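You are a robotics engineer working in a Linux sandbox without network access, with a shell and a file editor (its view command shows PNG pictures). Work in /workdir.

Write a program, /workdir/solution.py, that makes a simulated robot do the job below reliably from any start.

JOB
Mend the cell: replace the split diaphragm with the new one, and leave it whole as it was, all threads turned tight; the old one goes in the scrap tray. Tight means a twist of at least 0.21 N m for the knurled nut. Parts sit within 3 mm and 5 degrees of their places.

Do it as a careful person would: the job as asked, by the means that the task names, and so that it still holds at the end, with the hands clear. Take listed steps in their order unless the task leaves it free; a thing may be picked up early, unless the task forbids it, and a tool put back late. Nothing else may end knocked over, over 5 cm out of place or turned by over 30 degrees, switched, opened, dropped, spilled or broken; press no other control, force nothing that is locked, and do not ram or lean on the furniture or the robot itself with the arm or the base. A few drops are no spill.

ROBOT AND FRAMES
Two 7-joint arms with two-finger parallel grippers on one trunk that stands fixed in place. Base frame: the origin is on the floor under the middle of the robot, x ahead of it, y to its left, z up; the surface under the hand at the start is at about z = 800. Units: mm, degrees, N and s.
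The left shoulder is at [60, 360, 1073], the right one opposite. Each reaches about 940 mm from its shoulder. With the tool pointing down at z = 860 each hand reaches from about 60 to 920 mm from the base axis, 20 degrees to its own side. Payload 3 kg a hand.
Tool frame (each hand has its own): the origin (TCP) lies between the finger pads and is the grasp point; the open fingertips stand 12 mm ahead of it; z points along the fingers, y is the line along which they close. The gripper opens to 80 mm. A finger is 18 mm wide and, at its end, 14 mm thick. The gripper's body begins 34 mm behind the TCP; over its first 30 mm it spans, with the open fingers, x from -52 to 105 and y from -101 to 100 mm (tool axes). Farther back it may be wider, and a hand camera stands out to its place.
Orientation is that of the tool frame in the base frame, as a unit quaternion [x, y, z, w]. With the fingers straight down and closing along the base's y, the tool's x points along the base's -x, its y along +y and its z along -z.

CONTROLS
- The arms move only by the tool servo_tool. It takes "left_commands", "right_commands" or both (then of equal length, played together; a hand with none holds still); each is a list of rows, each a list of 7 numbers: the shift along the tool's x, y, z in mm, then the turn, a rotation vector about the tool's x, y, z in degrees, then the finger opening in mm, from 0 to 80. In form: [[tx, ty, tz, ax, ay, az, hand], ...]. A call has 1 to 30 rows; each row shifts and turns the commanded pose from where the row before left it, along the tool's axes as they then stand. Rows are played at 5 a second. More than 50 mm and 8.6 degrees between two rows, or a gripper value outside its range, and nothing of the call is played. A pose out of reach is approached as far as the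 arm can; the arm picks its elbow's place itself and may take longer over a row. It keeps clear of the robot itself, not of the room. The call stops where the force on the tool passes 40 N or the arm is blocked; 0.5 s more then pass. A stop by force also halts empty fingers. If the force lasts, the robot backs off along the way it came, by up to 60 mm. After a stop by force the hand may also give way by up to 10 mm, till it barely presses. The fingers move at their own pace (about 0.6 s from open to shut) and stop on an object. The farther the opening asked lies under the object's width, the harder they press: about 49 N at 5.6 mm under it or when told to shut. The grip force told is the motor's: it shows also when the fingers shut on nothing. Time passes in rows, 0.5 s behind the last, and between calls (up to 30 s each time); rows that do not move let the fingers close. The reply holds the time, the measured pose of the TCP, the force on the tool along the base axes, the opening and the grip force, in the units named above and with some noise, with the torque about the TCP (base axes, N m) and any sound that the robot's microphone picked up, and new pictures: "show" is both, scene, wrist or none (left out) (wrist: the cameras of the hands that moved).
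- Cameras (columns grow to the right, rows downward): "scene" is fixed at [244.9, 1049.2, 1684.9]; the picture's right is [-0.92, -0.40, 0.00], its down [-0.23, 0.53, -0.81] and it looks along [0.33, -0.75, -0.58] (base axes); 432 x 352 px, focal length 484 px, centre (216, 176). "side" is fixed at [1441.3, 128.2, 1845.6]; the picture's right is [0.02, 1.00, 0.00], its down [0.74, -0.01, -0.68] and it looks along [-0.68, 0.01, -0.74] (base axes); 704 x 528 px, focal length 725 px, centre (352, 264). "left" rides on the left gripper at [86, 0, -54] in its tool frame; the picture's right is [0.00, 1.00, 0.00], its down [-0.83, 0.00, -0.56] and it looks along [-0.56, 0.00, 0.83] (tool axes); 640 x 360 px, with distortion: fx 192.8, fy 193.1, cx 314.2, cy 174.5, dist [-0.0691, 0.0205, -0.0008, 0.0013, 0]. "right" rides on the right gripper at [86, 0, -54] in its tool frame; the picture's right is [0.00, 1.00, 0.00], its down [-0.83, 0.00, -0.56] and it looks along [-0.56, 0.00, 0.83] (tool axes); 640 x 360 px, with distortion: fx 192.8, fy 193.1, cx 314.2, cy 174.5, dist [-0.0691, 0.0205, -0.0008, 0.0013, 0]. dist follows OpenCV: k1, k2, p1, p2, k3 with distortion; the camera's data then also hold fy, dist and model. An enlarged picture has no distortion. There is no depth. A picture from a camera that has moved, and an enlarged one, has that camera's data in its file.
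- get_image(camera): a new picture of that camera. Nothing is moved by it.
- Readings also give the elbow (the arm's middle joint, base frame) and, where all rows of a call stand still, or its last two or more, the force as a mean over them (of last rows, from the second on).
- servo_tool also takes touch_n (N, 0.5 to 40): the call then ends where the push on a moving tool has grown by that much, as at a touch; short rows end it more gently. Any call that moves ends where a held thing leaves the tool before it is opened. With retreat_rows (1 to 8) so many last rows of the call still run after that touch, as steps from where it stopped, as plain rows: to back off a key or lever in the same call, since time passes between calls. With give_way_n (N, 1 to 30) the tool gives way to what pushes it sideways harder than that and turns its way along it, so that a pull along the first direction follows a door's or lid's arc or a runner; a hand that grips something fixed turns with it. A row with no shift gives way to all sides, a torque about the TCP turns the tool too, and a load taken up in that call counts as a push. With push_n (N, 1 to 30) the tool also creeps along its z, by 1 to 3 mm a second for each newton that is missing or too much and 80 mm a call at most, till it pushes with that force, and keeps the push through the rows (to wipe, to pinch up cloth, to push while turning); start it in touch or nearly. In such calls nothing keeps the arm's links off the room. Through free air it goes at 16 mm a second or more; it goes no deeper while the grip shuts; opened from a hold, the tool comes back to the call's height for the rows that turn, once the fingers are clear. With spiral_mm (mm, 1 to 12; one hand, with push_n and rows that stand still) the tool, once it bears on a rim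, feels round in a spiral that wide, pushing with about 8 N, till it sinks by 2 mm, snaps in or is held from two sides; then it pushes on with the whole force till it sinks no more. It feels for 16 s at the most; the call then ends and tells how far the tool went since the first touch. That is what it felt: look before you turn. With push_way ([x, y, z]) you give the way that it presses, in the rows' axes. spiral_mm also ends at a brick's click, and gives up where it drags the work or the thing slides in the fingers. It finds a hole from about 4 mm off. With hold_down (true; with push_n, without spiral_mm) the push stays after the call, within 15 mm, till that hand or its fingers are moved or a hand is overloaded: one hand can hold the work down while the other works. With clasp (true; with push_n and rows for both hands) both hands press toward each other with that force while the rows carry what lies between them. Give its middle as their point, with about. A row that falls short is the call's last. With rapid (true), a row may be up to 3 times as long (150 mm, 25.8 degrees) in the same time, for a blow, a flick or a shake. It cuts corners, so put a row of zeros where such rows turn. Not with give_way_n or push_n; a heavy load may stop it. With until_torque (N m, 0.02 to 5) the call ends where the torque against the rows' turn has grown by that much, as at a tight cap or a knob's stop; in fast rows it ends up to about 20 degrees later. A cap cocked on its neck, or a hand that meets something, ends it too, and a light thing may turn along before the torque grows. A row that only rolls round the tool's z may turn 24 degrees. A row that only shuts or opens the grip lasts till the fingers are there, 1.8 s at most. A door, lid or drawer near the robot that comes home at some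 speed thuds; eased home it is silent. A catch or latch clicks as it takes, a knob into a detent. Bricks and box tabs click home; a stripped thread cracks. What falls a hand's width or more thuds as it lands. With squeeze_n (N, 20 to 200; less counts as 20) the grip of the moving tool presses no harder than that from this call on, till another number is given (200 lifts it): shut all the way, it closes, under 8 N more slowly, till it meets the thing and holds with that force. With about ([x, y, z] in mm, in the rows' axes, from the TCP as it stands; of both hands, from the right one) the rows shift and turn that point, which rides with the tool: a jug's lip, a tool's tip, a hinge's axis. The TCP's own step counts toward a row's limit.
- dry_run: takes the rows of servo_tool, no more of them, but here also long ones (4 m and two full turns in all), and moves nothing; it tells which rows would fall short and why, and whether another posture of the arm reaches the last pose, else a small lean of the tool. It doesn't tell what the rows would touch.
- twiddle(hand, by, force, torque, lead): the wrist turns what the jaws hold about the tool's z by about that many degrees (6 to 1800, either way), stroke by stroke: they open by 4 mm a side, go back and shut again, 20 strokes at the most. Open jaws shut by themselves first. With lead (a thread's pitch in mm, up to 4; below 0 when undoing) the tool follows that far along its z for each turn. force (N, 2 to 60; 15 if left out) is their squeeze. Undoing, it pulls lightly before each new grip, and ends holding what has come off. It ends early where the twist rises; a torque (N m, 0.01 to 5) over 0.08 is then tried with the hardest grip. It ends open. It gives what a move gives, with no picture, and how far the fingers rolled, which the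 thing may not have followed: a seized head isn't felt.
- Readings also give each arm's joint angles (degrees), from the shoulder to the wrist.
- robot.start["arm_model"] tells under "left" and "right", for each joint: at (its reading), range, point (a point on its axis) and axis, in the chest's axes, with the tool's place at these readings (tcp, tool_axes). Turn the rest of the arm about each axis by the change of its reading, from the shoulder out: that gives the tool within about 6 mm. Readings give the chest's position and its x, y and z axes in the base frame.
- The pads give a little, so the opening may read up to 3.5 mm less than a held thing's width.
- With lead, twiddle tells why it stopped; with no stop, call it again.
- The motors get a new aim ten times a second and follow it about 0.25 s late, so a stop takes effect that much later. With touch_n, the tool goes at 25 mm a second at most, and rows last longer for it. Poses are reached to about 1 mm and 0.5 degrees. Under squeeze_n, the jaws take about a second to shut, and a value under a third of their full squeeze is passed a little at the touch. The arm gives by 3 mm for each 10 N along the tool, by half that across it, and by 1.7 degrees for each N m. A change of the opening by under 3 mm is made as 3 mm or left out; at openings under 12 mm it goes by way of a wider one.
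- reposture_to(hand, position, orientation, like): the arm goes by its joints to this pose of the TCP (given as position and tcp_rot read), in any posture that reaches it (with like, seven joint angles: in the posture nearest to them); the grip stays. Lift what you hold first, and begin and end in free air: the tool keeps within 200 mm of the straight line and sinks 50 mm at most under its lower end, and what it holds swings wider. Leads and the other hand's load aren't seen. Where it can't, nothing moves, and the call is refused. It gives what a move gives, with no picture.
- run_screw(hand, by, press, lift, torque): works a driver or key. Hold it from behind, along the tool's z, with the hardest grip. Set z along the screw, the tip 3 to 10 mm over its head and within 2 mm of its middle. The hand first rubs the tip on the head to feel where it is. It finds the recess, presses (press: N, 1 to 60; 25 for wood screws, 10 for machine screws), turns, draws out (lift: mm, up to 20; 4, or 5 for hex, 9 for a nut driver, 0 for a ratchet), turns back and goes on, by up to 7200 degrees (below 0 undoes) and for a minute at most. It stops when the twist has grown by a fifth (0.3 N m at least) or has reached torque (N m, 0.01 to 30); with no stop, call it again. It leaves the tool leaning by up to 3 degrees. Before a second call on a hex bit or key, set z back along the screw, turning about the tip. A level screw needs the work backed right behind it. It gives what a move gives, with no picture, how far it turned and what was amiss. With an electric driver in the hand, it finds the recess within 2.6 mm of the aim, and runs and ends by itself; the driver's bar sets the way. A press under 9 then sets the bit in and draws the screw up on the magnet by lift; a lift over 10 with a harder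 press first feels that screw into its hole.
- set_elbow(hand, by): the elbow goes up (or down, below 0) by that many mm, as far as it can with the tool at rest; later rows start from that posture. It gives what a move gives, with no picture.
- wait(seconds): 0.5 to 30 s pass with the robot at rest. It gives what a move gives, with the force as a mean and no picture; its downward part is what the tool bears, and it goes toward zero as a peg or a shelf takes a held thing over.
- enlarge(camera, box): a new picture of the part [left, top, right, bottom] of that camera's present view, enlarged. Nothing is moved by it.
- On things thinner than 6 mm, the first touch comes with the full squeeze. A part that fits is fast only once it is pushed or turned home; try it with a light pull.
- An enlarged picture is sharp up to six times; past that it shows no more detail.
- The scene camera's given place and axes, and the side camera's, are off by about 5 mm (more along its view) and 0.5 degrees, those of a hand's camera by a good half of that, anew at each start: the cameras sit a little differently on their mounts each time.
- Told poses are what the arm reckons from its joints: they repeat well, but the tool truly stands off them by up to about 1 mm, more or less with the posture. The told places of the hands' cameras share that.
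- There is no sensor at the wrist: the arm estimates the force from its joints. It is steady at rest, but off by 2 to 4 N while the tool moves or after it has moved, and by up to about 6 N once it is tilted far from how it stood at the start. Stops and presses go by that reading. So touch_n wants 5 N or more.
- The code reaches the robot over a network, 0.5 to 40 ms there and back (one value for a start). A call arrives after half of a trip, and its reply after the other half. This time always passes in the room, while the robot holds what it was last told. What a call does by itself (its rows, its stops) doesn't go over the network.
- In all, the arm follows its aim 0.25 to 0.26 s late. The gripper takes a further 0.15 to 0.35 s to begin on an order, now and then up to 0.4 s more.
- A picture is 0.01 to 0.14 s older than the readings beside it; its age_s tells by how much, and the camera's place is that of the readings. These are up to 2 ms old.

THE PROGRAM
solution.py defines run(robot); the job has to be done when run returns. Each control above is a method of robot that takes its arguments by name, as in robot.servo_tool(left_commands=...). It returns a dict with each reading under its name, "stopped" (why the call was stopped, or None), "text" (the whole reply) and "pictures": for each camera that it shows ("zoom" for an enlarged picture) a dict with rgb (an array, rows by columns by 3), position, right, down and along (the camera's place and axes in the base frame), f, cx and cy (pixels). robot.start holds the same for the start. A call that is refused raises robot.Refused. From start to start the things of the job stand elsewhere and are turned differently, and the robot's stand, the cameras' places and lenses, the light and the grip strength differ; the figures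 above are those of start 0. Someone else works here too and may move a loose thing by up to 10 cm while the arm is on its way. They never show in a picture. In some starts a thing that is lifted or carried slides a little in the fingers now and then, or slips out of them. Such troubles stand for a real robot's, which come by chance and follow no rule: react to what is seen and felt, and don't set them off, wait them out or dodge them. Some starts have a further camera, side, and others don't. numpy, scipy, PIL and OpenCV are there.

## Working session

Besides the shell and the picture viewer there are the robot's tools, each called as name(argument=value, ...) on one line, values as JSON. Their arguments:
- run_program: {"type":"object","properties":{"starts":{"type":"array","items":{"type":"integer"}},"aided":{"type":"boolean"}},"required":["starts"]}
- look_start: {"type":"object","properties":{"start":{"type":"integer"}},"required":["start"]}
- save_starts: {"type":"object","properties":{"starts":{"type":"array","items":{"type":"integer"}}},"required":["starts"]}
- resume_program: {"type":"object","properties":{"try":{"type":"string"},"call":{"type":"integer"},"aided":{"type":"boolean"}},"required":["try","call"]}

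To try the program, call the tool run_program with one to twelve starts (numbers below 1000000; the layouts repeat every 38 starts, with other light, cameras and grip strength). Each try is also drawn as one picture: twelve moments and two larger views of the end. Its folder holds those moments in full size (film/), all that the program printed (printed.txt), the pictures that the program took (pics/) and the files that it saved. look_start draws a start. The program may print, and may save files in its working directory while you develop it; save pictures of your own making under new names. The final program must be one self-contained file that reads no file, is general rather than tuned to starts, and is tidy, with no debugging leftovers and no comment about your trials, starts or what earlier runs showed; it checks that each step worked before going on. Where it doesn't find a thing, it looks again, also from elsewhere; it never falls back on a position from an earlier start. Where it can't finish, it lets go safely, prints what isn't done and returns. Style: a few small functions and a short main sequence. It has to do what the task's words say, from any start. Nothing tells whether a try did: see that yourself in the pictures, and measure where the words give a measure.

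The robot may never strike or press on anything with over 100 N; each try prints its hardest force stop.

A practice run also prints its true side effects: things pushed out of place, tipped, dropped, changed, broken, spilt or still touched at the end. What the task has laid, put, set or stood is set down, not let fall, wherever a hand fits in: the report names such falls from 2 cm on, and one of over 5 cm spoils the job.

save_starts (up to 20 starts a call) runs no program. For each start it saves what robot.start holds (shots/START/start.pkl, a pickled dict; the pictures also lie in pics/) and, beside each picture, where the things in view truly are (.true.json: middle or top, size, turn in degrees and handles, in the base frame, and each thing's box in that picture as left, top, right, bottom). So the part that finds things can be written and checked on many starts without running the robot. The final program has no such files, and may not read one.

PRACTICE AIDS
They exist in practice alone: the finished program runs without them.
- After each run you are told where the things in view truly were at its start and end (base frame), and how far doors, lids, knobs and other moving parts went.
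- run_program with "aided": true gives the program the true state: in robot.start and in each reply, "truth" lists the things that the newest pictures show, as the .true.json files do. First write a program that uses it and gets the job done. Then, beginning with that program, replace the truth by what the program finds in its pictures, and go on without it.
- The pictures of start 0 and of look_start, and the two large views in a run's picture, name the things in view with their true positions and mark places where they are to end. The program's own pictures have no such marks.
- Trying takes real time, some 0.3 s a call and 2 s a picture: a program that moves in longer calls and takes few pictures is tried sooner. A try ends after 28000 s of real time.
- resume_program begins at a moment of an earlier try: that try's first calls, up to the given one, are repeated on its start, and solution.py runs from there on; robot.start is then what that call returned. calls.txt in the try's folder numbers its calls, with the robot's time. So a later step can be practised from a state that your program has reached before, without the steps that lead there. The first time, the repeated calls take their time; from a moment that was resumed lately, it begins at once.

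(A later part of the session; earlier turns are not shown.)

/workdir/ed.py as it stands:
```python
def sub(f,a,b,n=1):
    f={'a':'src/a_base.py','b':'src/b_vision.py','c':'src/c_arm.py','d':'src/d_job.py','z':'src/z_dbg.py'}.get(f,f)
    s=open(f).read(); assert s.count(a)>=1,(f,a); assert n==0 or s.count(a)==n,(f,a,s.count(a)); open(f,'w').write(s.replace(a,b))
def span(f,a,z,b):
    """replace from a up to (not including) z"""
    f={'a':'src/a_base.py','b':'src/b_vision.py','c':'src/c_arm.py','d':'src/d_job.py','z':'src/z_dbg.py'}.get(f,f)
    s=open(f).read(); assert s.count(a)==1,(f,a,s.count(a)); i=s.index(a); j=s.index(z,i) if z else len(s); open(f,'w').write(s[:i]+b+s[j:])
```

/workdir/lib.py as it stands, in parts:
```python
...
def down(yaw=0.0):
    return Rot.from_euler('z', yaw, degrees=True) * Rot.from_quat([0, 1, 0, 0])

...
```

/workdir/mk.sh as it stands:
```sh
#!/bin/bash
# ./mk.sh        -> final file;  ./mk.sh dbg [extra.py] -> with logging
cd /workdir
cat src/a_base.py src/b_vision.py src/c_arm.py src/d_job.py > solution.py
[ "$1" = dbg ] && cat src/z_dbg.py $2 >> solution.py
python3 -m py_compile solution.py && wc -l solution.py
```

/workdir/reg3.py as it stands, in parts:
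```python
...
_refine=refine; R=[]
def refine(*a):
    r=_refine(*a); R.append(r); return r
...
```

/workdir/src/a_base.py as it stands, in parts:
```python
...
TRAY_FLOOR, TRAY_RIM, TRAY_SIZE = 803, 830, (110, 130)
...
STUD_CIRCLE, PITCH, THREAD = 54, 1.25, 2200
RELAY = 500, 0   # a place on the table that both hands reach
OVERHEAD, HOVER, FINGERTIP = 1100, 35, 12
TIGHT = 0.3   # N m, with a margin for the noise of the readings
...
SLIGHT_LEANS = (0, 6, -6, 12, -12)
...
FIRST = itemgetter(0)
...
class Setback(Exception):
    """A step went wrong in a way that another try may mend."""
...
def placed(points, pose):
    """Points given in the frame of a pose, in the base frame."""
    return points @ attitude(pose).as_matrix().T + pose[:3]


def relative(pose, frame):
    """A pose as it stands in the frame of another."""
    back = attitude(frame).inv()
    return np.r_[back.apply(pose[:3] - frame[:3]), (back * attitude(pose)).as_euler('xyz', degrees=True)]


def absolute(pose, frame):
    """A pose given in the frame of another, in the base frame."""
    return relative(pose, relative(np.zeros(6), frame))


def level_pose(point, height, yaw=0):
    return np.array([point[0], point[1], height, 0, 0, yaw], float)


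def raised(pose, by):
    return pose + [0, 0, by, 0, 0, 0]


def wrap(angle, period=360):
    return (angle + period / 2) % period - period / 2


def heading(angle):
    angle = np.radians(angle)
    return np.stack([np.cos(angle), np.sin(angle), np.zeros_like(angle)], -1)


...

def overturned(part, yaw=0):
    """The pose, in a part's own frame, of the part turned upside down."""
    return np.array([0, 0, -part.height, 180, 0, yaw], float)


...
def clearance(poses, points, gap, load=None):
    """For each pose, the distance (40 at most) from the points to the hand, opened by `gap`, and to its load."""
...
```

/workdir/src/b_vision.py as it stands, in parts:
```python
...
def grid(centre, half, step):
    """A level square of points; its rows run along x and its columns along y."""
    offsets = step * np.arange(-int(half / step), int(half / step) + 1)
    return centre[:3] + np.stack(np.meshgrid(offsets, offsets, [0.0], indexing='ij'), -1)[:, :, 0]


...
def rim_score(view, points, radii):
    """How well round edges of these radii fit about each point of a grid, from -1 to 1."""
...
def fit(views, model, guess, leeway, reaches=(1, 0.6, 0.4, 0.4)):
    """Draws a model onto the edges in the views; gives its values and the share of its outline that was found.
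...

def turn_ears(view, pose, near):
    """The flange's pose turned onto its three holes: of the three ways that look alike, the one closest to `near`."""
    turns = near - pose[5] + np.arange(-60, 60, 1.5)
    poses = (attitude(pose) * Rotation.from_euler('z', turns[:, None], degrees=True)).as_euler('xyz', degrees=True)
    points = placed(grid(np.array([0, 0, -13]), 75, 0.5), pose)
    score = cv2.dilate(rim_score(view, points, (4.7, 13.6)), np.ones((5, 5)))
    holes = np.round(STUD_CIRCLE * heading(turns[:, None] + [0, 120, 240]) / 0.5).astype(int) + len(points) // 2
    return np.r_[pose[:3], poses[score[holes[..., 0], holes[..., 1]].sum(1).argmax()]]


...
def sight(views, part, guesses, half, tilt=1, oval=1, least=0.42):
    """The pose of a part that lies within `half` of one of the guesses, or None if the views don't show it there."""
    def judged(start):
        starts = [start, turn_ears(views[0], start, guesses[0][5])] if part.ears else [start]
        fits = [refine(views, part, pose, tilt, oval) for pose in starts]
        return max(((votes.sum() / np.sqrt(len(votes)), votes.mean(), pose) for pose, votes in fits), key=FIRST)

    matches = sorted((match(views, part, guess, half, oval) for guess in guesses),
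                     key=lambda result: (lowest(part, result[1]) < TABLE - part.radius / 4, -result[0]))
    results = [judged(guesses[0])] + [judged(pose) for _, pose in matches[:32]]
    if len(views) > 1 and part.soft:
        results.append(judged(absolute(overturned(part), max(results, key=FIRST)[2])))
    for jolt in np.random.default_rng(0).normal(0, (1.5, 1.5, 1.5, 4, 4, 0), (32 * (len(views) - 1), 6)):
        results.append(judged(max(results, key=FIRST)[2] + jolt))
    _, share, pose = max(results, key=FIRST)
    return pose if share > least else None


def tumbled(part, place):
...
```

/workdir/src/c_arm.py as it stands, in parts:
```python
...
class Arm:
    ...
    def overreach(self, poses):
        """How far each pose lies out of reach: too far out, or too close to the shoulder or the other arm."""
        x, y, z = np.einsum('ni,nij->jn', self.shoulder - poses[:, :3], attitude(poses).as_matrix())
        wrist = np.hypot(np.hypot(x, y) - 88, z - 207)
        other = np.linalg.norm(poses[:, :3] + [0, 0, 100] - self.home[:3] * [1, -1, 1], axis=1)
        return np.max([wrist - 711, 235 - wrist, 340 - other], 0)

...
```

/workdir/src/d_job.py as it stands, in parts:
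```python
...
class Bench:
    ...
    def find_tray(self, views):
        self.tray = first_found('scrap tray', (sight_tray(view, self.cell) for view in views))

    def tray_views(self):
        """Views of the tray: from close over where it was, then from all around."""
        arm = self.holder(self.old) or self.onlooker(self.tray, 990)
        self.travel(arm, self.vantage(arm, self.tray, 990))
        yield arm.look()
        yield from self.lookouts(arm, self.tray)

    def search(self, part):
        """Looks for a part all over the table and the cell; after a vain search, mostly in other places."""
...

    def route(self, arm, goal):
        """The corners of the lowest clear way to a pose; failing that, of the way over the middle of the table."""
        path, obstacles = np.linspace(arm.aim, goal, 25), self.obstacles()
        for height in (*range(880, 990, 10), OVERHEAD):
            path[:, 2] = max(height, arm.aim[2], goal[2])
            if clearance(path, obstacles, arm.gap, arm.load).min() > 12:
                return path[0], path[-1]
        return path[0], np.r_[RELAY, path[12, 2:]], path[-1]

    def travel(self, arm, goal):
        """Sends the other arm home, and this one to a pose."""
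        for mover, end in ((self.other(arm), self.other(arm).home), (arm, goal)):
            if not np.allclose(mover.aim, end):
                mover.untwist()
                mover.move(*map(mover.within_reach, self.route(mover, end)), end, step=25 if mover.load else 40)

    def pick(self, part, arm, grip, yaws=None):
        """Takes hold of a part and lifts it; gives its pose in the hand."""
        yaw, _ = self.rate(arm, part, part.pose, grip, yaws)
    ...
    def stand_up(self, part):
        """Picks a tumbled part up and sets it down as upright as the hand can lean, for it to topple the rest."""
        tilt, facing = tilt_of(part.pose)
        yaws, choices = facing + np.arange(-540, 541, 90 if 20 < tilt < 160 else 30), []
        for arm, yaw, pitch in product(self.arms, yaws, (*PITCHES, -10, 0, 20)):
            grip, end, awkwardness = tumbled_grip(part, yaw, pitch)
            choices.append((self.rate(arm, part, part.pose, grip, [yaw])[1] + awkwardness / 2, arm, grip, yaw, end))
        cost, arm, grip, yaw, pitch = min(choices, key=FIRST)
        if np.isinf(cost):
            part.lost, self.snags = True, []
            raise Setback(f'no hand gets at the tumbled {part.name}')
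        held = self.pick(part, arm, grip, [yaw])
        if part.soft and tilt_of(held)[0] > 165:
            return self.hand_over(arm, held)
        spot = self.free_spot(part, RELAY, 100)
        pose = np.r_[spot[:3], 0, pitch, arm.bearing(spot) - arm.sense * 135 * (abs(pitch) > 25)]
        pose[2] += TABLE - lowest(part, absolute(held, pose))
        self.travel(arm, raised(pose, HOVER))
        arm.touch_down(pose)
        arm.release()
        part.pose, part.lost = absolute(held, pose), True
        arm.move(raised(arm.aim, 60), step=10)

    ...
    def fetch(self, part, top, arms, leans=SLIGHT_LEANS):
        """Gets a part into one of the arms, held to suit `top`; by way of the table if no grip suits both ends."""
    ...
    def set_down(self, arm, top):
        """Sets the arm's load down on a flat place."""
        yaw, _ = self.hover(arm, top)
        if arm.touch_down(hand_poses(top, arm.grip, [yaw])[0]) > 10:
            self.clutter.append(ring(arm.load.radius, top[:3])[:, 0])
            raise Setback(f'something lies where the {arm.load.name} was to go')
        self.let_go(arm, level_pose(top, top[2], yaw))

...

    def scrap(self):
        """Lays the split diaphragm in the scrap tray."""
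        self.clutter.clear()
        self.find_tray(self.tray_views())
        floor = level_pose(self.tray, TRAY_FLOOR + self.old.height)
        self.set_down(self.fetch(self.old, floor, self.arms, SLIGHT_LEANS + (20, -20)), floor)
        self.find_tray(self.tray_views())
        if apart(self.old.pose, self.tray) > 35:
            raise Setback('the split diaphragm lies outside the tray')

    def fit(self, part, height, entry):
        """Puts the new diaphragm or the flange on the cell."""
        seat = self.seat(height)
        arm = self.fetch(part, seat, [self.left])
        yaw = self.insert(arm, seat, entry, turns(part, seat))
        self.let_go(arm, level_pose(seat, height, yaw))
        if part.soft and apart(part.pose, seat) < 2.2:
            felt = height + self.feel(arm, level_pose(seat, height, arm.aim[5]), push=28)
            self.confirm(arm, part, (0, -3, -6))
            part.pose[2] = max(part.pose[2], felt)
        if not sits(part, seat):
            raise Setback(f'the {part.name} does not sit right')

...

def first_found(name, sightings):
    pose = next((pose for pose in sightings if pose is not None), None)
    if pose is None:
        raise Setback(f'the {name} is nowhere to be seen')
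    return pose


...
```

View /tmp/m.png

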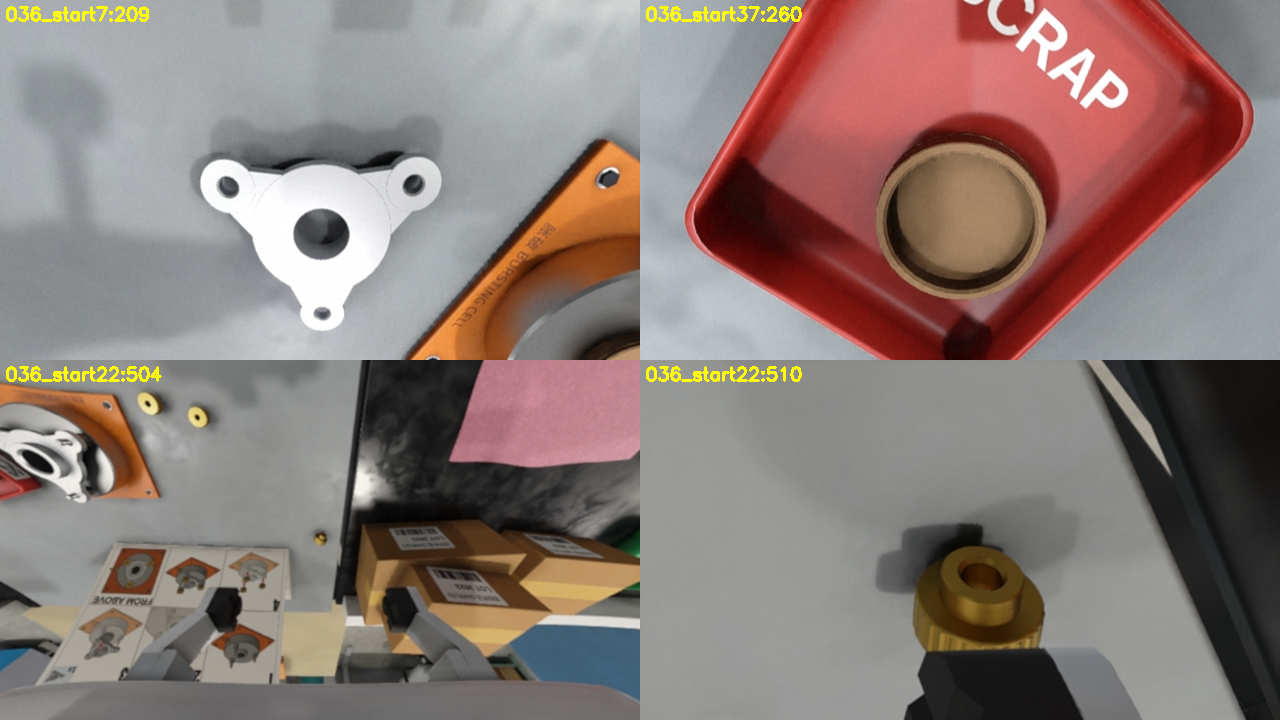

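```bash
cd /workdir && cat > /tmp/e.py <<'EOF'
from ed import *
sub('a', '''def overturned(part, yaw=0):
    """The pose, in a part's own frame, of the part turned upside down."""
    return np.array([0, 0, -part.height, 180, 0, yaw], float)
''', '''def overturned(part, pose):
    return absolute(np.array([0, 0, -part.height, 180, 0, 0], float), pose)


def spun(pose, by):
    """A pose turned about its own z."""
    return absolute(level_pose((0, 0), 0, by), pose)
''')
sub('b', "absolute(overturned(part), max(results, key=FIRST)[2])", "overturned(part, max(results, key=FIRST)[2])")
span('b', "def turn_ears(", "def refine(", '''def turn_ears(view, pose):
    """The flange's pose, turned by the shortest way onto its three holes."""
    turns, points = np.arange(-60, 60, 1.5), placed(grid(np.array([0, 0, -13]), 75, 0.5), pose)
    score = cv2.dilate(rim_score(view, points, (4.7, 13.6)), np.ones((5, 5)))
    holes = np.round(STUD_CIRCLE * heading(turns[:, None] + [0, 120, 240]) / 0.5).astype(int) + len(points) // 2
    return spun(pose, turns[score[holes[..., 0], holes[..., 1]].sum(1).argmax()])


''')
sub('b', "[start, turn_ears(views[0], start, guesses[0][5])]", "[start, turn_ears(views[0], start)]")
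sub('b', """    _, share, pose = max(results, key=FIRST)
""", """    _, share, pose = max(results, key=FIRST)
    if part.ears:   # of the three ways that look alike, the one closest to the guess
        pose = spun(pose, 120 * round((guesses[0][5] - pose[5]) / 120))
""")
sub('a', "OVERHEAD, HOVER, FINGERTIP = 1100, 35, 12", "OVERHEAD, CARRY, HOVER, FINGERTIP = 1100, 860, 35, 12")
span('d', "    def route(", "    def travel(", '''    def route(self, arm, goal):
        """The corners of the lowest clear way to a pose; failing that, of the way over the middle of the table."""
        def barred(way):
            return clearance(way, obstacles, arm.gap, arm.load) < 12

        def climb(end, way):   # a load stays low for as long as it can
            low = raised(way, max(CARRY, end[2]) - way[0, 2])
            free = np.argmax(barred(low) | (arm.overreach(low) > 0)) - 1 if arm.load else 0
            return [low[0], low[free], way[free]] if free > 0 else [way[0]]

        path, obstacles = np.linspace(arm.aim, goal, 25), self.obstacles()
        for height in (*range(CARRY, 990, 10), OVERHEAD):
            path[:, 2] = max(height, arm.aim[2], goal[2])
            if not barred(path).any():
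                return climb(arm.aim, path) + climb(goal, path[::-1])[::-1]
        return path[0], np.r_[RELAY, path[12, 2:]], path[-1]

''')
sub('d', """        yaws, choices = facing + np.arange(-540, 541, 90 if 20 < tilt < 160 else 30), []
""", """        yaws = [facing + by for by in range(-540, 541, 10) if abs(wrap(by, 90)) <= 20 or not 20 < tilt < 160]
        choices = []
""")
span('d', "    def scrap(", "    def fit(self", '''    def scrap(self):
        """Lays the split diaphragm in the scrap tray."""
        self.clutter.clear()
        self.find_tray(self.tray_views())
        if self.old.lost:
            self.search(self.old)
        if not in_tray(self.old, self.tray):
            floor = level_pose(self.tray, TRAY_FLOOR + self.old.height)
            self.set_down(self.fetch(self.old, floor, self.arms, SLIGHT_LEANS + (20, -20)), floor)
            self.find_tray(self.tray_views())
        if not in_tray(self.old, self.tray):
            raise Setback('the split diaphragm lies outside the tray')

''')
sub('d', '''def first_found(''', '''def in_tray(part, tray):
    offset = relative(part.pose, tray)
    return offset[2] < 0 and np.all(np.abs(offset[:2]) < np.divide(TRAY_SIZE, 2) - 15)


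def first_found(''')
EOF
PYTHONPATH=. python3 /tmp/e.py && ./mk.sh && awk 'length > 120 {print FILENAME": "FNR": "length}' src/[a-d]*.py; grep -n "overturned\|turn_ears" src/*.py *.py | grep -v solution; grep -n "def tumbled_grip" -A10 src/a_base.py
(python3 reg3.py '035_start2[2-6]' 035_start30 '036_start[0-9]' > /tmp/f1 2>&1 & python3 mock.py > /tmp/f2 2>&1; wait); grep -E "^03|flange" /tmp/f1 | tr -s ' '; grep -v "^A nut" /tmp/f2 | cut -c1-75 | awk '{printf "%s %s %s | ", $1,$2,$3}'
```

```text
1328 solution.py
src/a_base.py:191:def overturned(part, pose):
src/b_vision.py:194:def turn_ears(view, pose):
src/b_vision.py:217:        starts = [start, turn_ears(views[0], start)] if part.ears else [start]
src/b_vision.py:225:        results.append(judged(overturned(part, max(results, key=FIRST)[2])))
one.py:12:        sc,p=M[k]; q,a=refine(views,part,turn_ears(views[0],p,G[0][5]) if part.ears else p,8,1)
238:def tumbled_grip(part, yaw, pitch):
239-    """For a hand turned thus: its grip on a tumbled part, its pitch to set that down, and how awkward it all is."""
240-    x, y, z = attitude(np.r_[0, 0, 0, 0, pitch, yaw]).inv().apply(attitude(part.pose).as_matrix()[:, 2])
241-    offset = np.array([0, 0, max(3.5, 10.5 * abs(z))]) - 6 * np.array([x, y, z])
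242-    grip = absolute(np.r_[offset, 0, 0, 0], np.r_[0, 0, 0, 0, pitch, 0])
243-    end = np.clip(-np.arctan2(x, z), *np.radians(PITCHES))
244-    left_to_topple = 0 if part.soft and z < -0.98 else np.arccos(np.clip(z * np.cos(end) - x * np.sin(end), -1, 1))
245-    awkwardness = np.inf if part.soft and abs(y) > 0.7 else left_to_topple + np.arccos(min(abs(z), 1))
246-    return grip, *np.degrees([end, awkwardness])
247-
248-
035_start22 [271] flange confirm [ 0.43 0.81 -4.17 5.81 -0.04 -0.25 0.06 0.51 1.69 0.08] 
035_start22 [277] flange confirm [ 0.42 0.8 -3.71 4.96 -0.9 -0.33 -0.01 0.64 1.59 0.1 ] 
035_start22 [283] flange confirm [ 0.46 0.81 -3.74 5.18 -0.76 -0.58 0.06 0.69 2.12 0.1 ] 
035_start22 [289] flange confirm [ 0.36 0.8 -2.16 5.06 -1.57 -0.5 -0.06 0.89 0.08 0.12] 
035_start23 [235] split diaphragm tumbled [ 0.67 0.7 0.49 0.53 -1.62 -0.15 -0.43 0.09 179.1 178.41] 
035_start30 [196] flange hand [ 0.34 0.55 -1. -10.48 -2.1 -0.2 0.59 -0.02 4.14 7.64] 
036_start0 [238] split diaphragm confirm [ 0.41 0.41 -3.94 -2.71 1.37 -3.94 -2.71 1.37 0.54 0.54] 
036_start0 [380] nut tumbled [ 0.89 0.89 -2.97 1.83 2.57 -2.97 1.83 2.57 58.86 58.86] 
036_start9 [273] new diaphragm confirm [ 0.94 0.94 -0.6 0.08 2.21 -0.6 0.08 2.21 3.47 3.47] 
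036_start9 [303] new diaphragm confirm [ 0.54 0.54 6.46 -2.97 -5.99 6.46 -2.97 -5.99 0.34 0.34] 
036_start9 [306] new diaphragm confirm [ 0.57 0.57 6.35 -2.97 -5.28 6.35 -2.97 -5.28 0.61 0.61] 
036_start9 [573] nut tumbled [ 0.88 0.88 -0.37 -2.6 2.62 -0.37 -2.6 2.62 58.65 58.65] 
('flange', 'confirm', False) 2 q old [0.12 0.35 0.58] new [0.12 0.35 0.58] rms old [nan nan nan] new [nan nan nan]
('flange', 'confirm', True) 45 q old [0.36 0.74 0.85] new [0.6 0.79 0.85] rms old [1.13 1.65 0.59] new [0.43 0.52 0.55]
('flange', 'hand', True) 13 q old [0.34 0.75 0.8 ] new [0.55 0.75 0.8 ] rms old [0.47 2.94 0.65] new [0.38 0.49 0.28]
('flange', 'tumbled', False) 1 q old [0.77 0.77 0.77] new [0.77 0.77 0.77] rms old [nan nan nan] new [nan nan nan]
('flange', 'tumbled', True) 4 q old [0.75 0.79 0.9 ] new [0.75 0.79 0.9 ] rms old [0.52 0.26 0.43] new [0.52 0.26 0.43]
0 ok t=436 | 1 ok t=451 | 2 ok t=437 | 3 ok t=451 | 4 ok t=449 | 5 ok t=451 | 6 ok t=437 | 7 ok t=437 | 8 ok t=456 | 9 ok t=468 | 10 ok t=453 | 11 ok t=450 | 12 ok t=438 | 13 ok t=498 | 14 ok t=436 | 15 ok t=455 | 16 ok t=438 | 17 ok t=436 | 18 ok t=436 | 19 ok t=441 | 20 ok t=435 | 21 ok t=457 | 22 ok t=439 | 23 ok t=437 | 24 ok t=437 | 25 ok t=439 | 26 ok t=457 | 27 ok t=477 | 28 ok t=450 | 29 ok t=486 | 30 ok t=448 | 31 ok t=449 | 32 ok t=480 | 33 ok t=450 | 34 ok t=439 | 35 ok t=438 | 36 ok t=434 | 37 ok t=442 | 
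```

```bash
cd /workdir && ls && cat mk.sh && wc -l src/*.py solution.py
```

```text
__pycache__
e1.py
e2.py
e3.py
e4.py
e5.py
e6.py
e7.py
e8.py
ed.py
ev.sh
exp_drop.py
exp_flip.py
exp_grip.py
exp_ins.py
exp_lost.py
exp_slip.py
exp_soft.py
exp_stop.py
exp_t1.py
feas.py
g1.py
g2.py
g3.py
gen.py
gen2.py
ins.py
lg.sh
lib.py
lk.py
lk2.py
mk.sh
mkset.py
mkwide.py
mock.py
mont.py
mount10.npy
off.py
old
one.py
pics
reg.py
reg2.py
reg3.py
rs.sh
runs
sb.sh
shots
sl.sh
solution.py
src
st.py
start0
summ.py
summ2.py
tv.py
tv2.py
tv3.py
tw.py
two.py
v1.py
vis.py
vw.py
vw2.py
wide.py
zoom.py
#!/bin/bash
# ./mk.sh        -> final file;  ./mk.sh dbg [extra.py] -> with logging
cd /workdir
cat src/a_base.py src/b_vision.py src/c_arm.py src/d_job.py > solution.py
[ "$1" = dbg ] && cat src/z_dbg.py $2 >> solution.py
python3 -m py_compile solution.py && wc -l solution.py
   281 src/a_base.py
   319 src/b_vision.py
   168 src/c_arm.py
   560 src/d_job.py
    85 src/z_dbg.py
  1328 solution.py
  2741 total
```

```bash
cd /workdir && cat src/a_base.py src/c_arm.py
```

```text
"""Mends the bursting cell: opens it, scraps the split diaphragm, fits the new one and screws it up tight.

Units are mm, degrees and N. A pose is (x, y, z, roll, pitch, yaw) of a frame whose z points up: a part's frame
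lies in the middle of its top, a hand's frame at the TCP, with the hand's camera on its -x side.
"""
from contextlib import suppress
from dataclasses import dataclass
from functools import cached_property, partial
from itertools import islice, product
from operator import itemgetter

import cv2
import numpy as np
from scipy.optimize import least_squares
from scipy.spatial.transform import Rotation

TABLE, PLATE, BODY, BOSS, STUD_TIP = 800, 808, 845, 855, 877.5
DIAPHRAGM_SEAT, FLANGE_SEAT, NUT_SEAT, NUT_LOOSE = 858, 879, 886, 894
TRAY_FLOOR, TRAY_RIM, TRAY_SIZE = 803, 830, (110, 130)
LEAFLET_WIDTH, LEAFLET_HEIGHT, LEAFLET_DEPTH = 420, 265, 147
TABLE_FRONT, TABLE_BACK, TABLE_SIDE = 420, 260, 460   # how far the free table reaches from the cell
STUD_CIRCLE, PITCH, THREAD = 54, 1.25, 2200
RELAY = 500, 0   # a place on the table that both hands reach
OVERHEAD, CARRY, HOVER, FINGERTIP = 1100, 860, 35, 12
TIGHT = 0.3   # N m, with a margin for the noise of the readings
TRIES = 10
CRAMPED = 1000   # the cost of a grip that leaves the hand under 3 mm of room
SLIGHT_LEANS = (0, 6, -6, 12, -12)
LEANS = SLIGHT_LEANS + (3, -3, 20, -20, -30, -40)
PITCHES = -20, 48   # how far a hand near the table can lean towards its camera and away from it
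FIRST = itemgetter(0)
DOWN = Rotation.from_euler('y', 180, degrees=True)

# Colours as bounds on redness, yellowness and brightness, in logarithms against the table's grey.
ORANGE = (0.03, 0.18, -1.5), (0.5, 1.2, 1.0)
RED = (0.28, -0.25, -1.8), (3.0, 0.22, 1.0)
BRASS = (-1.0, 0.08, -1.8), (0.0, 2.0, 1.5)
BROWN = (0.05, 0.08, -2.0), (0.22, 0.4, 1.0)
BLACK = (-0.2, -0.25, -3.0), (0.12, 0.2, -0.25)
STEEL = (-0.15, -0.2, -2.0), (0.15, 0.15, 1.5)


class Setback(Exception):
    """A step went wrong in a way that another try may mend."""


@dataclass(eq=False)
class Part:
    name: str
    walls: tuple         # round walls: radius and depth under the top at their upper and at their lower end
    width: float         # between the fingers
    height: float
    radius: float        # of the room that it takes up
    colour: tuple
    ears: bool = False   # it has three ears with holes for the studs
    soft: bool = False   # it turns oval between the fingers
    pose: np.ndarray = None
    lost: bool = False

    @property
    def rims(self):
        return [radius for radius, depth, _, _ in self.walls if depth == 0]


def make_nut():
    walls = (4.25, 0, 4.25, 19), (4.25, 19, 5.25, 20), (13.6, 0, 13.8, 12), (9, 12, 8.7, 20)
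    return Part('nut', walls, 27.5, 20, 14, BRASS)


def make_flange():
    return Part('flange', ((17.3, 0, 17.3, 21), (23.5, 0, 24, 13)), 48, 21, 68, STEEL, ears=True)


def make_diaphragm(name, colour):
    return Part(name, ((26.2, 0, 27, 11), (24, 11, 24, 11)), 54, 11, 27, colour, soft=True)


# Geometry

def attitude(pose):
    return Rotation.from_euler('xyz', pose[..., 3:], degrees=True)


def placed(points, pose):
    """Points given in the frame of a pose, in the base frame."""
    return points @ attitude(pose).as_matrix().T + pose[:3]


def relative(pose, frame):
    """A pose as it stands in the frame of another."""
    back = attitude(frame).inv()
    return np.r_[back.apply(pose[:3] - frame[:3]), (back * attitude(pose)).as_euler('xyz', degrees=True)]


def absolute(pose, frame):
    """A pose given in the frame of another, in the base frame."""
    return relative(pose, relative(np.zeros(6), frame))


def level_pose(point, height, yaw=0):
    return np.array([point[0], point[1], height, 0, 0, yaw], float)


def raised(pose, by):
    return pose + [0, 0, by, 0, 0, 0]


def wrap(angle, period=360):
    return (angle + period / 2) % period - period / 2


def heading(angle):
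    angle = np.radians(angle)
    return np.stack([np.cos(angle), np.sin(angle), np.zeros_like(angle)], -1)


def apart(first, second):
    return np.linalg.norm(first[..., :2] - second[..., :2], axis=-1)


def three_around(pose):
    return pose[:3] + STUD_CIRCLE * heading(pose[5] + np.array([0, 120, 240]))


def ring(radius, centre=(0, 0, 0), middle=0, span=360):
    """Points of a level arc, each paired with a close neighbour that gives the arc's direction there."""
    count = int(np.sqrt(radius) * span / 25)
    angles = middle + span * ((np.arange(count) + 0.5) / count - 0.5)
    return np.asarray(centre) + radius * heading(angles[:, None] + [0, 0.1])


def round_edges(part):
    """The edges of a part's walls, in its frame."""
    corners = np.unique(np.reshape(part.walls, (-1, 2)), axis=0)
    return np.vstack([ring(radius, (0, 0, -depth)) for radius, depth in corners])


def ear_edges(part):
    edges = [np.empty((0, 2, 3))]
    for angle in (0, 120, 240) if part.ears else ():
        ear = STUD_CIRCLE * heading(angle) - [0, 0, 13]
        edges += [ring(4.7, ear), ring(13.6, ear, angle, 200)]
    return np.vstack(edges)


def body(part, pose):
    """Points on a part that has this pose."""
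    disc = [ring(radius, (0, 0, -13)) for radius in (29, 35) if part.ears]
    return placed(np.vstack([round_edges(part), ear_edges(part), *disc])[:, 0], pose)


def lowest(part, pose):
    return body(part, pose)[:, 2].min()


def blocked(part, points, eye):
    """Which points, in a part's frame, have some of the part between them and the eye."""
    rays = np.linspace(points, points + (eye - points) * part.width / np.linalg.norm(eye), 25)[1:]
    walls, radius, depth = np.array(part.walls), np.hypot(rays[..., :1], rays[..., 1:2]), -rays[..., 2:]
    walls_around = (radius < walls[:, ::2].min(1)) & (depth > walls[:, 1]) & (depth <= walls[:, 3])
    return (walls_around.sum(2) % 2).any(0)


def outline(part, pose, eye):
    """The edges and flanks of a part's walls, in its frame, that show clearly to an eye when it has this pose."""
    eye, edges = (eye - pose[:3]) @ attitude(pose).as_matrix(), round_edges(part)
    hidden = [blocked(part, edges[:, 0], eye + [0, 0, sway * np.linalg.norm(eye)]) for sway in (-0.15, 0.15)]
    lines = [edges[~np.any(hidden, 0)]]
    for upper_radius, top, radius, bottom in part.walls:
        shares = np.linspace(0.15, 0.85, (bottom - top) // 2)[:, None, None] + [[0], [0.01]]
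        radii, depths = upper_radius + shares * (radius - upper_radius), top + shares * (bottom - top)
        for side in (1, -1) if np.hypot(*eye[:2]) > 1.1 * radius else ():
            angle = np.degrees(np.arctan2(eye[1], eye[0]) + side * np.arccos(radius / np.hypot(*eye[:2])))
            flank = radii * heading(angle) - depths * [0, 0, 1]
            lines.append(flank[~blocked(part, flank[:, 0], eye)])
    lines = np.vstack(lines)
    sharp = ~blocked(part, lines[:, 0], -eye) | (np.hypot(*lines[:, 0, :2].T) < 0.9 * part.radius)
    return lines[sharp] if part.soft and sharp.sum() > 20 else lines


def middle_of(part, pose):
    return placed(np.array([0, 0, -part.height / 2]), pose)


def tipped(part, middle, tilt, yaw):
    """The pose of a part about this middle whose top is tipped towards its -x side."""
    pose = np.r_[middle[:3], 0, -tilt, yaw]
    return np.r_[2 * pose[:3] - middle_of(part, pose), pose[3:]]


def overturned(part, pose):
    return absolute(np.array([0, 0, -part.height, 180, 0, 0], float), pose)


def spun(pose, by):
    """A pose turned about its own z."""
    return absolute(level_pose((0, 0), 0, by), pose)


def tilt_of(pose):
    """The tilt of a part, and the yaw at which `tipped` gives it."""
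    x, y, z = attitude(pose).as_matrix()[:, 2]
    return np.degrees([np.arctan2(np.hypot(x, y), z), np.arctan2(-y, -x)])


def upright(pose):
    return tilt_of(pose)[0] < 10


def sheet(corner, along, across, step):
    """A grid of points over a parallelogram."""
    first, second = (np.linspace(0, np.array(side), int(np.linalg.norm(side) / step) + 2) for side in (along, across))
    return (corner + first[:, None] + second).reshape(-1, 3)


def border(length, width):
    """Points along the edge of a level rectangle about the origin."""
    corners = np.array([[1, 1, 0], [-1, 1, 0], [-1, -1, 0], [1, -1, 0], [1, 1, 0]]) * [length / 2, width / 2, 0]
    return np.linspace(corners[:-1], corners[1:], 24).reshape(-1, 3)


def fixtures():
    """Points on the cell and on the bounds of its table, about the floor under the cell."""
    rings = [ring(radius, (0, 0, top)) for radius, top in ((67, BODY), (23, BOSS))]
    for stud in three_around(np.zeros(6)):
        rings += [ring(9, stud + [0, 0, FLANGE_SEAT - 21]), ring(4, stud + [0, 0, STUD_TIP])]
    fitting = sheet([-8, -102, 833], [16, 0, 0], [0, 35, 0], 8)
    bounds = [sheet([70, side * (TABLE_SIDE + 45), TABLE], [330, 0, 0], [0, 0, 450], 25) for side in (1, -1)]
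    return np.vstack([np.vstack(rings)[:, 0], fitting, border(170, 178) + [0, 0, PLATE], *bounds])


def nominal_grip(lean, depth=9):
    """Pose of the hand in a part's frame when the fingertips reach `depth` down its sides."""
    sine, cosine = np.sin(np.radians(lean)), np.cos(np.radians(lean))
    return np.array([-FINGERTIP * sine, 0, FINGERTIP * cosine + 9 * abs(sine) - depth, 0, -lean, 0])


def tumbled_grip(part, yaw, pitch):
    """For a hand turned thus: its grip on a tumbled part, its pitch to set that down, and how awkward it all is."""
    x, y, z = attitude(np.r_[0, 0, 0, 0, pitch, yaw]).inv().apply(attitude(part.pose).as_matrix()[:, 2])
    offset = np.array([0, 0, max(3.5, 10.5 * abs(z))]) - 6 * np.array([x, y, z])
    grip = absolute(np.r_[offset, 0, 0, 0], np.r_[0, 0, 0, 0, pitch, 0])
    end = np.clip(-np.arctan2(x, z), *np.radians(PITCHES))
    left_to_topple = 0 if part.soft and z < -0.98 else np.arccos(np.clip(z * np.cos(end) - x * np.sin(end), -1, 1))
    awkwardness = np.inf if part.soft and abs(y) > 0.7 else left_to_topple + np.arccos(min(abs(z), 1))
    return grip, *np.degrees([end, awkwardness])


def turns(part, top):
    """The yaws that a part may have at `top`; None for any."""
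    return top[5] + np.arange(-360, 361, 360) if part.ears else None


def hand_poses(top, grip, yaws):
    """Poses of a hand that has this grip on a level part at `top`, with the part turned to each of the yaws."""
    yaws = np.asarray(yaws, float)
    poses = np.tile(grip, (len(yaws), 1))
    poses[:, :3] = top[:3] + grip[0] * heading(yaws) + grip[1] * heading(yaws + 90) + [0, 0, grip[2]]
    poses[:, 5] += yaws
    return poses


def clearance(poses, points, gap, load=None):
    """For each pose, the distance (40 at most) from the points to the hand, opened by `gap`, and to its load."""
    boxes = [[(-9, gap / 2, -FINGERTIP), (9, gap / 2 + 14, 6)],
             [(-10, gap / 2, 6), (10, gap / 2 + 21, 17)],
             [(-11, gap / 2, 17), (11, gap / 2 + 26, 34)],
             [(-32, 0, 34), (32, 104, 100)],
             [(30, 0, 50), (52, 20, 90)],
             [(-117, 0, 43), (-30, 24, 100)],
             [(-60, 0, 100), (60, 60, 320)]]
    if load:
        boxes.append([(-load.radius, 0, -load.height - 6), (load.radius, load.radius, 0)])
    low, high = np.array(boxes, float).transpose(1, 0, 2)[:, :, None]
    result = []
    for pose, axes in zip(poses, attitude(poses).as_matrix()):
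        local = (points - pose[:3]) @ axes
        local = local[np.abs(local[:, :2]).max(1) < 160]
        local[:, 1] = np.abs(local[:, 1])
        result.append(np.linalg.norm(np.maximum(np.maximum(low - local, local - high), 0), axis=2).min(initial=40))
    return np.array(result)


# The arms

class Arm:
    """One arm with its gripper and camera. `aim` is the pose that it was last told to take."""

    def __init__(self, robot, side):
        start, picture = robot.start, robot.start['pictures'][side]
        self.robot, self.side, self.reading = robot, side, start
        self.sense = 1 if side == 'left' else -1   # the arms mirror each other
        self.shoulder = start['chest position'] + np.dot(start['arm_model'][side]['point'][0], start['chest axes'])
        self.home = level_pose(self.shoulder * [1, 1.4, 1] + [320, 0, 0], OVERHEAD + 30)
        self.level = 0.0   # how much higher the arm reads the cell than the heights above have it
        self.aim, self.gap = self.pose(), 80.0
        self.load, self.grip = None, np.zeros(6)   # what it holds, and its pose in that part's frame
        self.mount, self.grey = np.zeros(6), np.median(picture['rgb'][:150, 160:480], (0, 1))
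        axes = attitude(self.aim).as_matrix()
        self.camera = View({**picture, 'position': (picture['position'] - self.aim[:3]) @ axes,
                            **{name: picture[name] @ axes for name in ('right', 'down', 'along')}}, self.mount)

    def read(self, name):
        return self.reading[f'{self.side}_{name}']

    def twist(self):
        return self.read('ft_torque')[2]

    def pose(self):
        position = np.array(self.read('position')) - [0, 0, self.level]
        roll, pitch, yaw = (Rotation.from_quat(self.read('tcp_rot')) * DOWN.inv()).as_euler('xyz', degrees=True)
        unwound = self.bearing(position) + self.sense * self.read('joint angles')[6]
        return np.r_[position, roll, pitch, unwound + wrap(yaw - unwound)]

    def bearing(self, point):
        return np.degrees(np.arctan2(point[1] - self.shoulder[1], point[0] - self.shoulder[0]))

    def yaws(self, point):
        """The yaws that the wrist allows over a point."""
        return self.bearing(point) + np.sort(self.sense * np.arange(-186, 91, 6))

    def overreach(self, poses):
        """How far each pose lies out of reach: too far out, or too close to the shoulder or the other arm."""
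        x, y, z = np.einsum('ni,nij->jn', self.shoulder - poses[:, :3], attitude(poses).as_matrix())
        wrist = np.hypot(np.hypot(x, y) - 88, z - 207)
        other = np.linalg.norm(poses[:, :3] + [0, 0, 100] - self.home[:3] * [1, -1, 1], axis=1)
        return np.max([wrist - 711, 235 - wrist, 340 - other], 0)

    def within_reach(self, pose, obstacles=np.empty((0, 3))):
        """The pose, shifted on its line to the shoulder as far as need be to lie in reach and clear."""
        shifts = np.array(sorted(range(-500, 300, 4), key=abs))
        poses = pose + shifts[:, None] * np.r_[heading(self.bearing(pose)), 0, 0, 0]
        reached = poses[self.overreach(poses) < 0]
        return next((near for near in reached if clearance(near[None], obstacles, 80) > 25), self.home)

    def play(self, rows, **options):
        self.reading = self.robot.servo_tool(**{f'{self.side}_commands': np.asarray(rows, float).tolist()}, **options)

    def follow(self, path, **options):
        """Goes through the poses of a path; False if the touch asked for in the options ended it early."""
        poses = np.vstack([self.aim, path])
        tool = attitude(poses) * DOWN
        rows = np.c_[tool[:-1].inv().apply(np.diff(poses[:, :3], axis=0)),
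                     (tool[:-1].inv() * tool[1:]).as_rotvec(degrees=True), np.full(len(path), self.gap)]
        rapid = np.any((np.linalg.norm(rows[:, 3:6], axis=1) > 8.5) & (np.abs(rows[:, [0, 1, 3, 4]]).max(1) > 1e-6))
        self.aim = poses[-1]
        for first in range(0, len(rows), 30):
            self.play(rows[first:first + 30], rapid=bool(rapid), **options)
            if self.reading['stopped']:
                line = np.linspace(poses[:-1], poses[1:], 50).reshape(-1, 6)
                self.aim = line[np.linalg.norm(line - self.pose(), axis=1).argmin()]
                break
        self.check_load()
        if self.reading['stopped'] and not options:
            raise Setback(f'the {self.side} arm was stopped on its way')
        if np.linalg.norm(self.pose()[:3] - self.aim[:3]) > 15 and not self.reading['stopped']:
            self.aim = self.pose()
            raise Setback(f'the {self.side} arm fell short')
        return not self.reading['stopped']

    def move(self, *corners, step=40, **options):
        """Goes in straight lines through the corners, with a short halt at each."""
        path = [self.aim]
        for corner in corners:
            change = np.abs(corner - path[-1])
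            count = int(max(np.linalg.norm(change[:3]) / step, change[3:5].sum() / 5, change[5] / 18)) + 1
            path += [*np.linspace(path[-1], corner, count + 1)[1:], corner]
        return self.follow(path[1:], **options)

    def swing(self, top, grip, yaw, step=24, hop=0):
        """Turns about the upright through `top`, till the hand has this grip on a part that lies there at `yaw`."""
        begin = self.aim[5] - grip[5]
        path = hand_poses(top, grip, np.linspace(begin, yaw, int(abs(yaw - begin) / step) + 2))
        path[:, 2] = np.linspace(self.aim[2], path[-1, 2], len(path))
        self.follow([*raised(path, hop), path[-1]] if hop else path[1:])
        if not self.load:
            self.aim = (self.aim + self.pose()) / 2

    def lower(self, pose, entry=0):
        """Comes down gently to `entry` over a pose, trimming its aim as it goes; False if it touched on the way."""
        for height in (entry + 12, entry + 4, entry):
            if not self.move(raised(pose, height), step=5, touch_n=8):
                return False
            if height > entry:
                self.aim[:3] = self.pose()[:3]
        return True

    def press(self, pose, force):
        """Goes down to a pose and beyond, till it pushes with `force`; gives how far over the pose it then is."""
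        self.move(raised(pose, -4 - 0.3 * force), step=2, touch_n=force)
        return self.pose()[2] - pose[2]

    def touch_down(self, pose):
        """Goes down to a light touch that is expected at a pose; gives how far over the pose that came."""
        return self.press(pose, 6) if self.move(raised(pose, 8), step=5, touch_n=6) else self.pose()[2] - pose[2]

    def untwist(self):
        """Lifts an elbow that has swung out, and unwinds a shoulder that has gone round towards its stops."""
        if abs(self.read('joint angles')[2]) > 20:
            self.reading = self.robot.set_elbow(hand=self.side, by=300)
        self.aim = self.pose()
        if np.abs(self.read('joint angles')[1:3]).max() > 90:
            self.move(self.within_reach(raised(self.aim, OVERHEAD - self.aim[2])))
            with suppress(self.robot.Refused):
                self.reading = self.robot.reposture_to(
                    hand=self.side, position=(self.shoulder + [500, -60 * self.sense, 60]).tolist(),
                    orientation=DOWN.as_quat().tolist(), like=[0, -10, 0, 120, 0, 70, 0])
            self.aim = self.pose()

    def set_fingers(self, gap, **options):
        self.gap = gap
        self.play([[0, 0, 0, 0, 0, 0, gap]], **options)

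    def feels(self, part):
        """Whether the part is between the fingers."""
        return self.read('gripper_force') > (0.7 if part.soft else 8) and self.read('opening') < part.width + 4

    def take(self, part, squeeze=45):
        self.set_fingers(part.width - 9, squeeze_n=squeeze)
        if not self.feels(part):
            part.lost = True
            self.set_fingers(part.width + 14)
            raise Setback(f'the fingers missed the {part.name}')
        self.load = part

    def release(self):
        part, self.load = self.load, None
        self.set_fingers(part.width + 9)

    def check_load(self):
        if self.load and not self.feels(self.load):
            part, self.load = self.load, None
            part.pose, part.lost = level_pose(self.pose(), TABLE + part.height, self.aim[5] - self.grip[5]), True
            raise Setback(f'the {part.name} slipped out of the fingers')

    def look(self, near=None, radius=0):
        """The view of the hand's camera: all of it, or enlarged to what lies within `radius` of a pose."""
        if near is None:
            picture = self.robot.get_image(camera=self.side)['pictures'][self.side]
        else:
            hand = self.pose()
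            points = np.vstack([ring(radius, near[:3] - [0, 0, depth])[:, 0] for depth in (-5, 25)])
            pixels = self.camera.project((points - hand[:3]) @ attitude(hand).as_matrix(), self.mount)
            size = np.array(self.camera.picture['rgb'].shape[1::-1])
            half = size / 2 * np.clip((np.ptp(pixels, axis=0) / size).max(), 1 / 6, 0.8)
            middle = np.clip((pixels.min(0) + pixels.max(0)) / 2, half, size - half)
            box = [int(edge) for edge in (*(middle - half), *(middle + half))]
            picture = self.robot.enlarge(camera=self.side, box=box)['pictures']['zoom']
        return View(lowered(picture, self.level), self.mount, self.grey)
```

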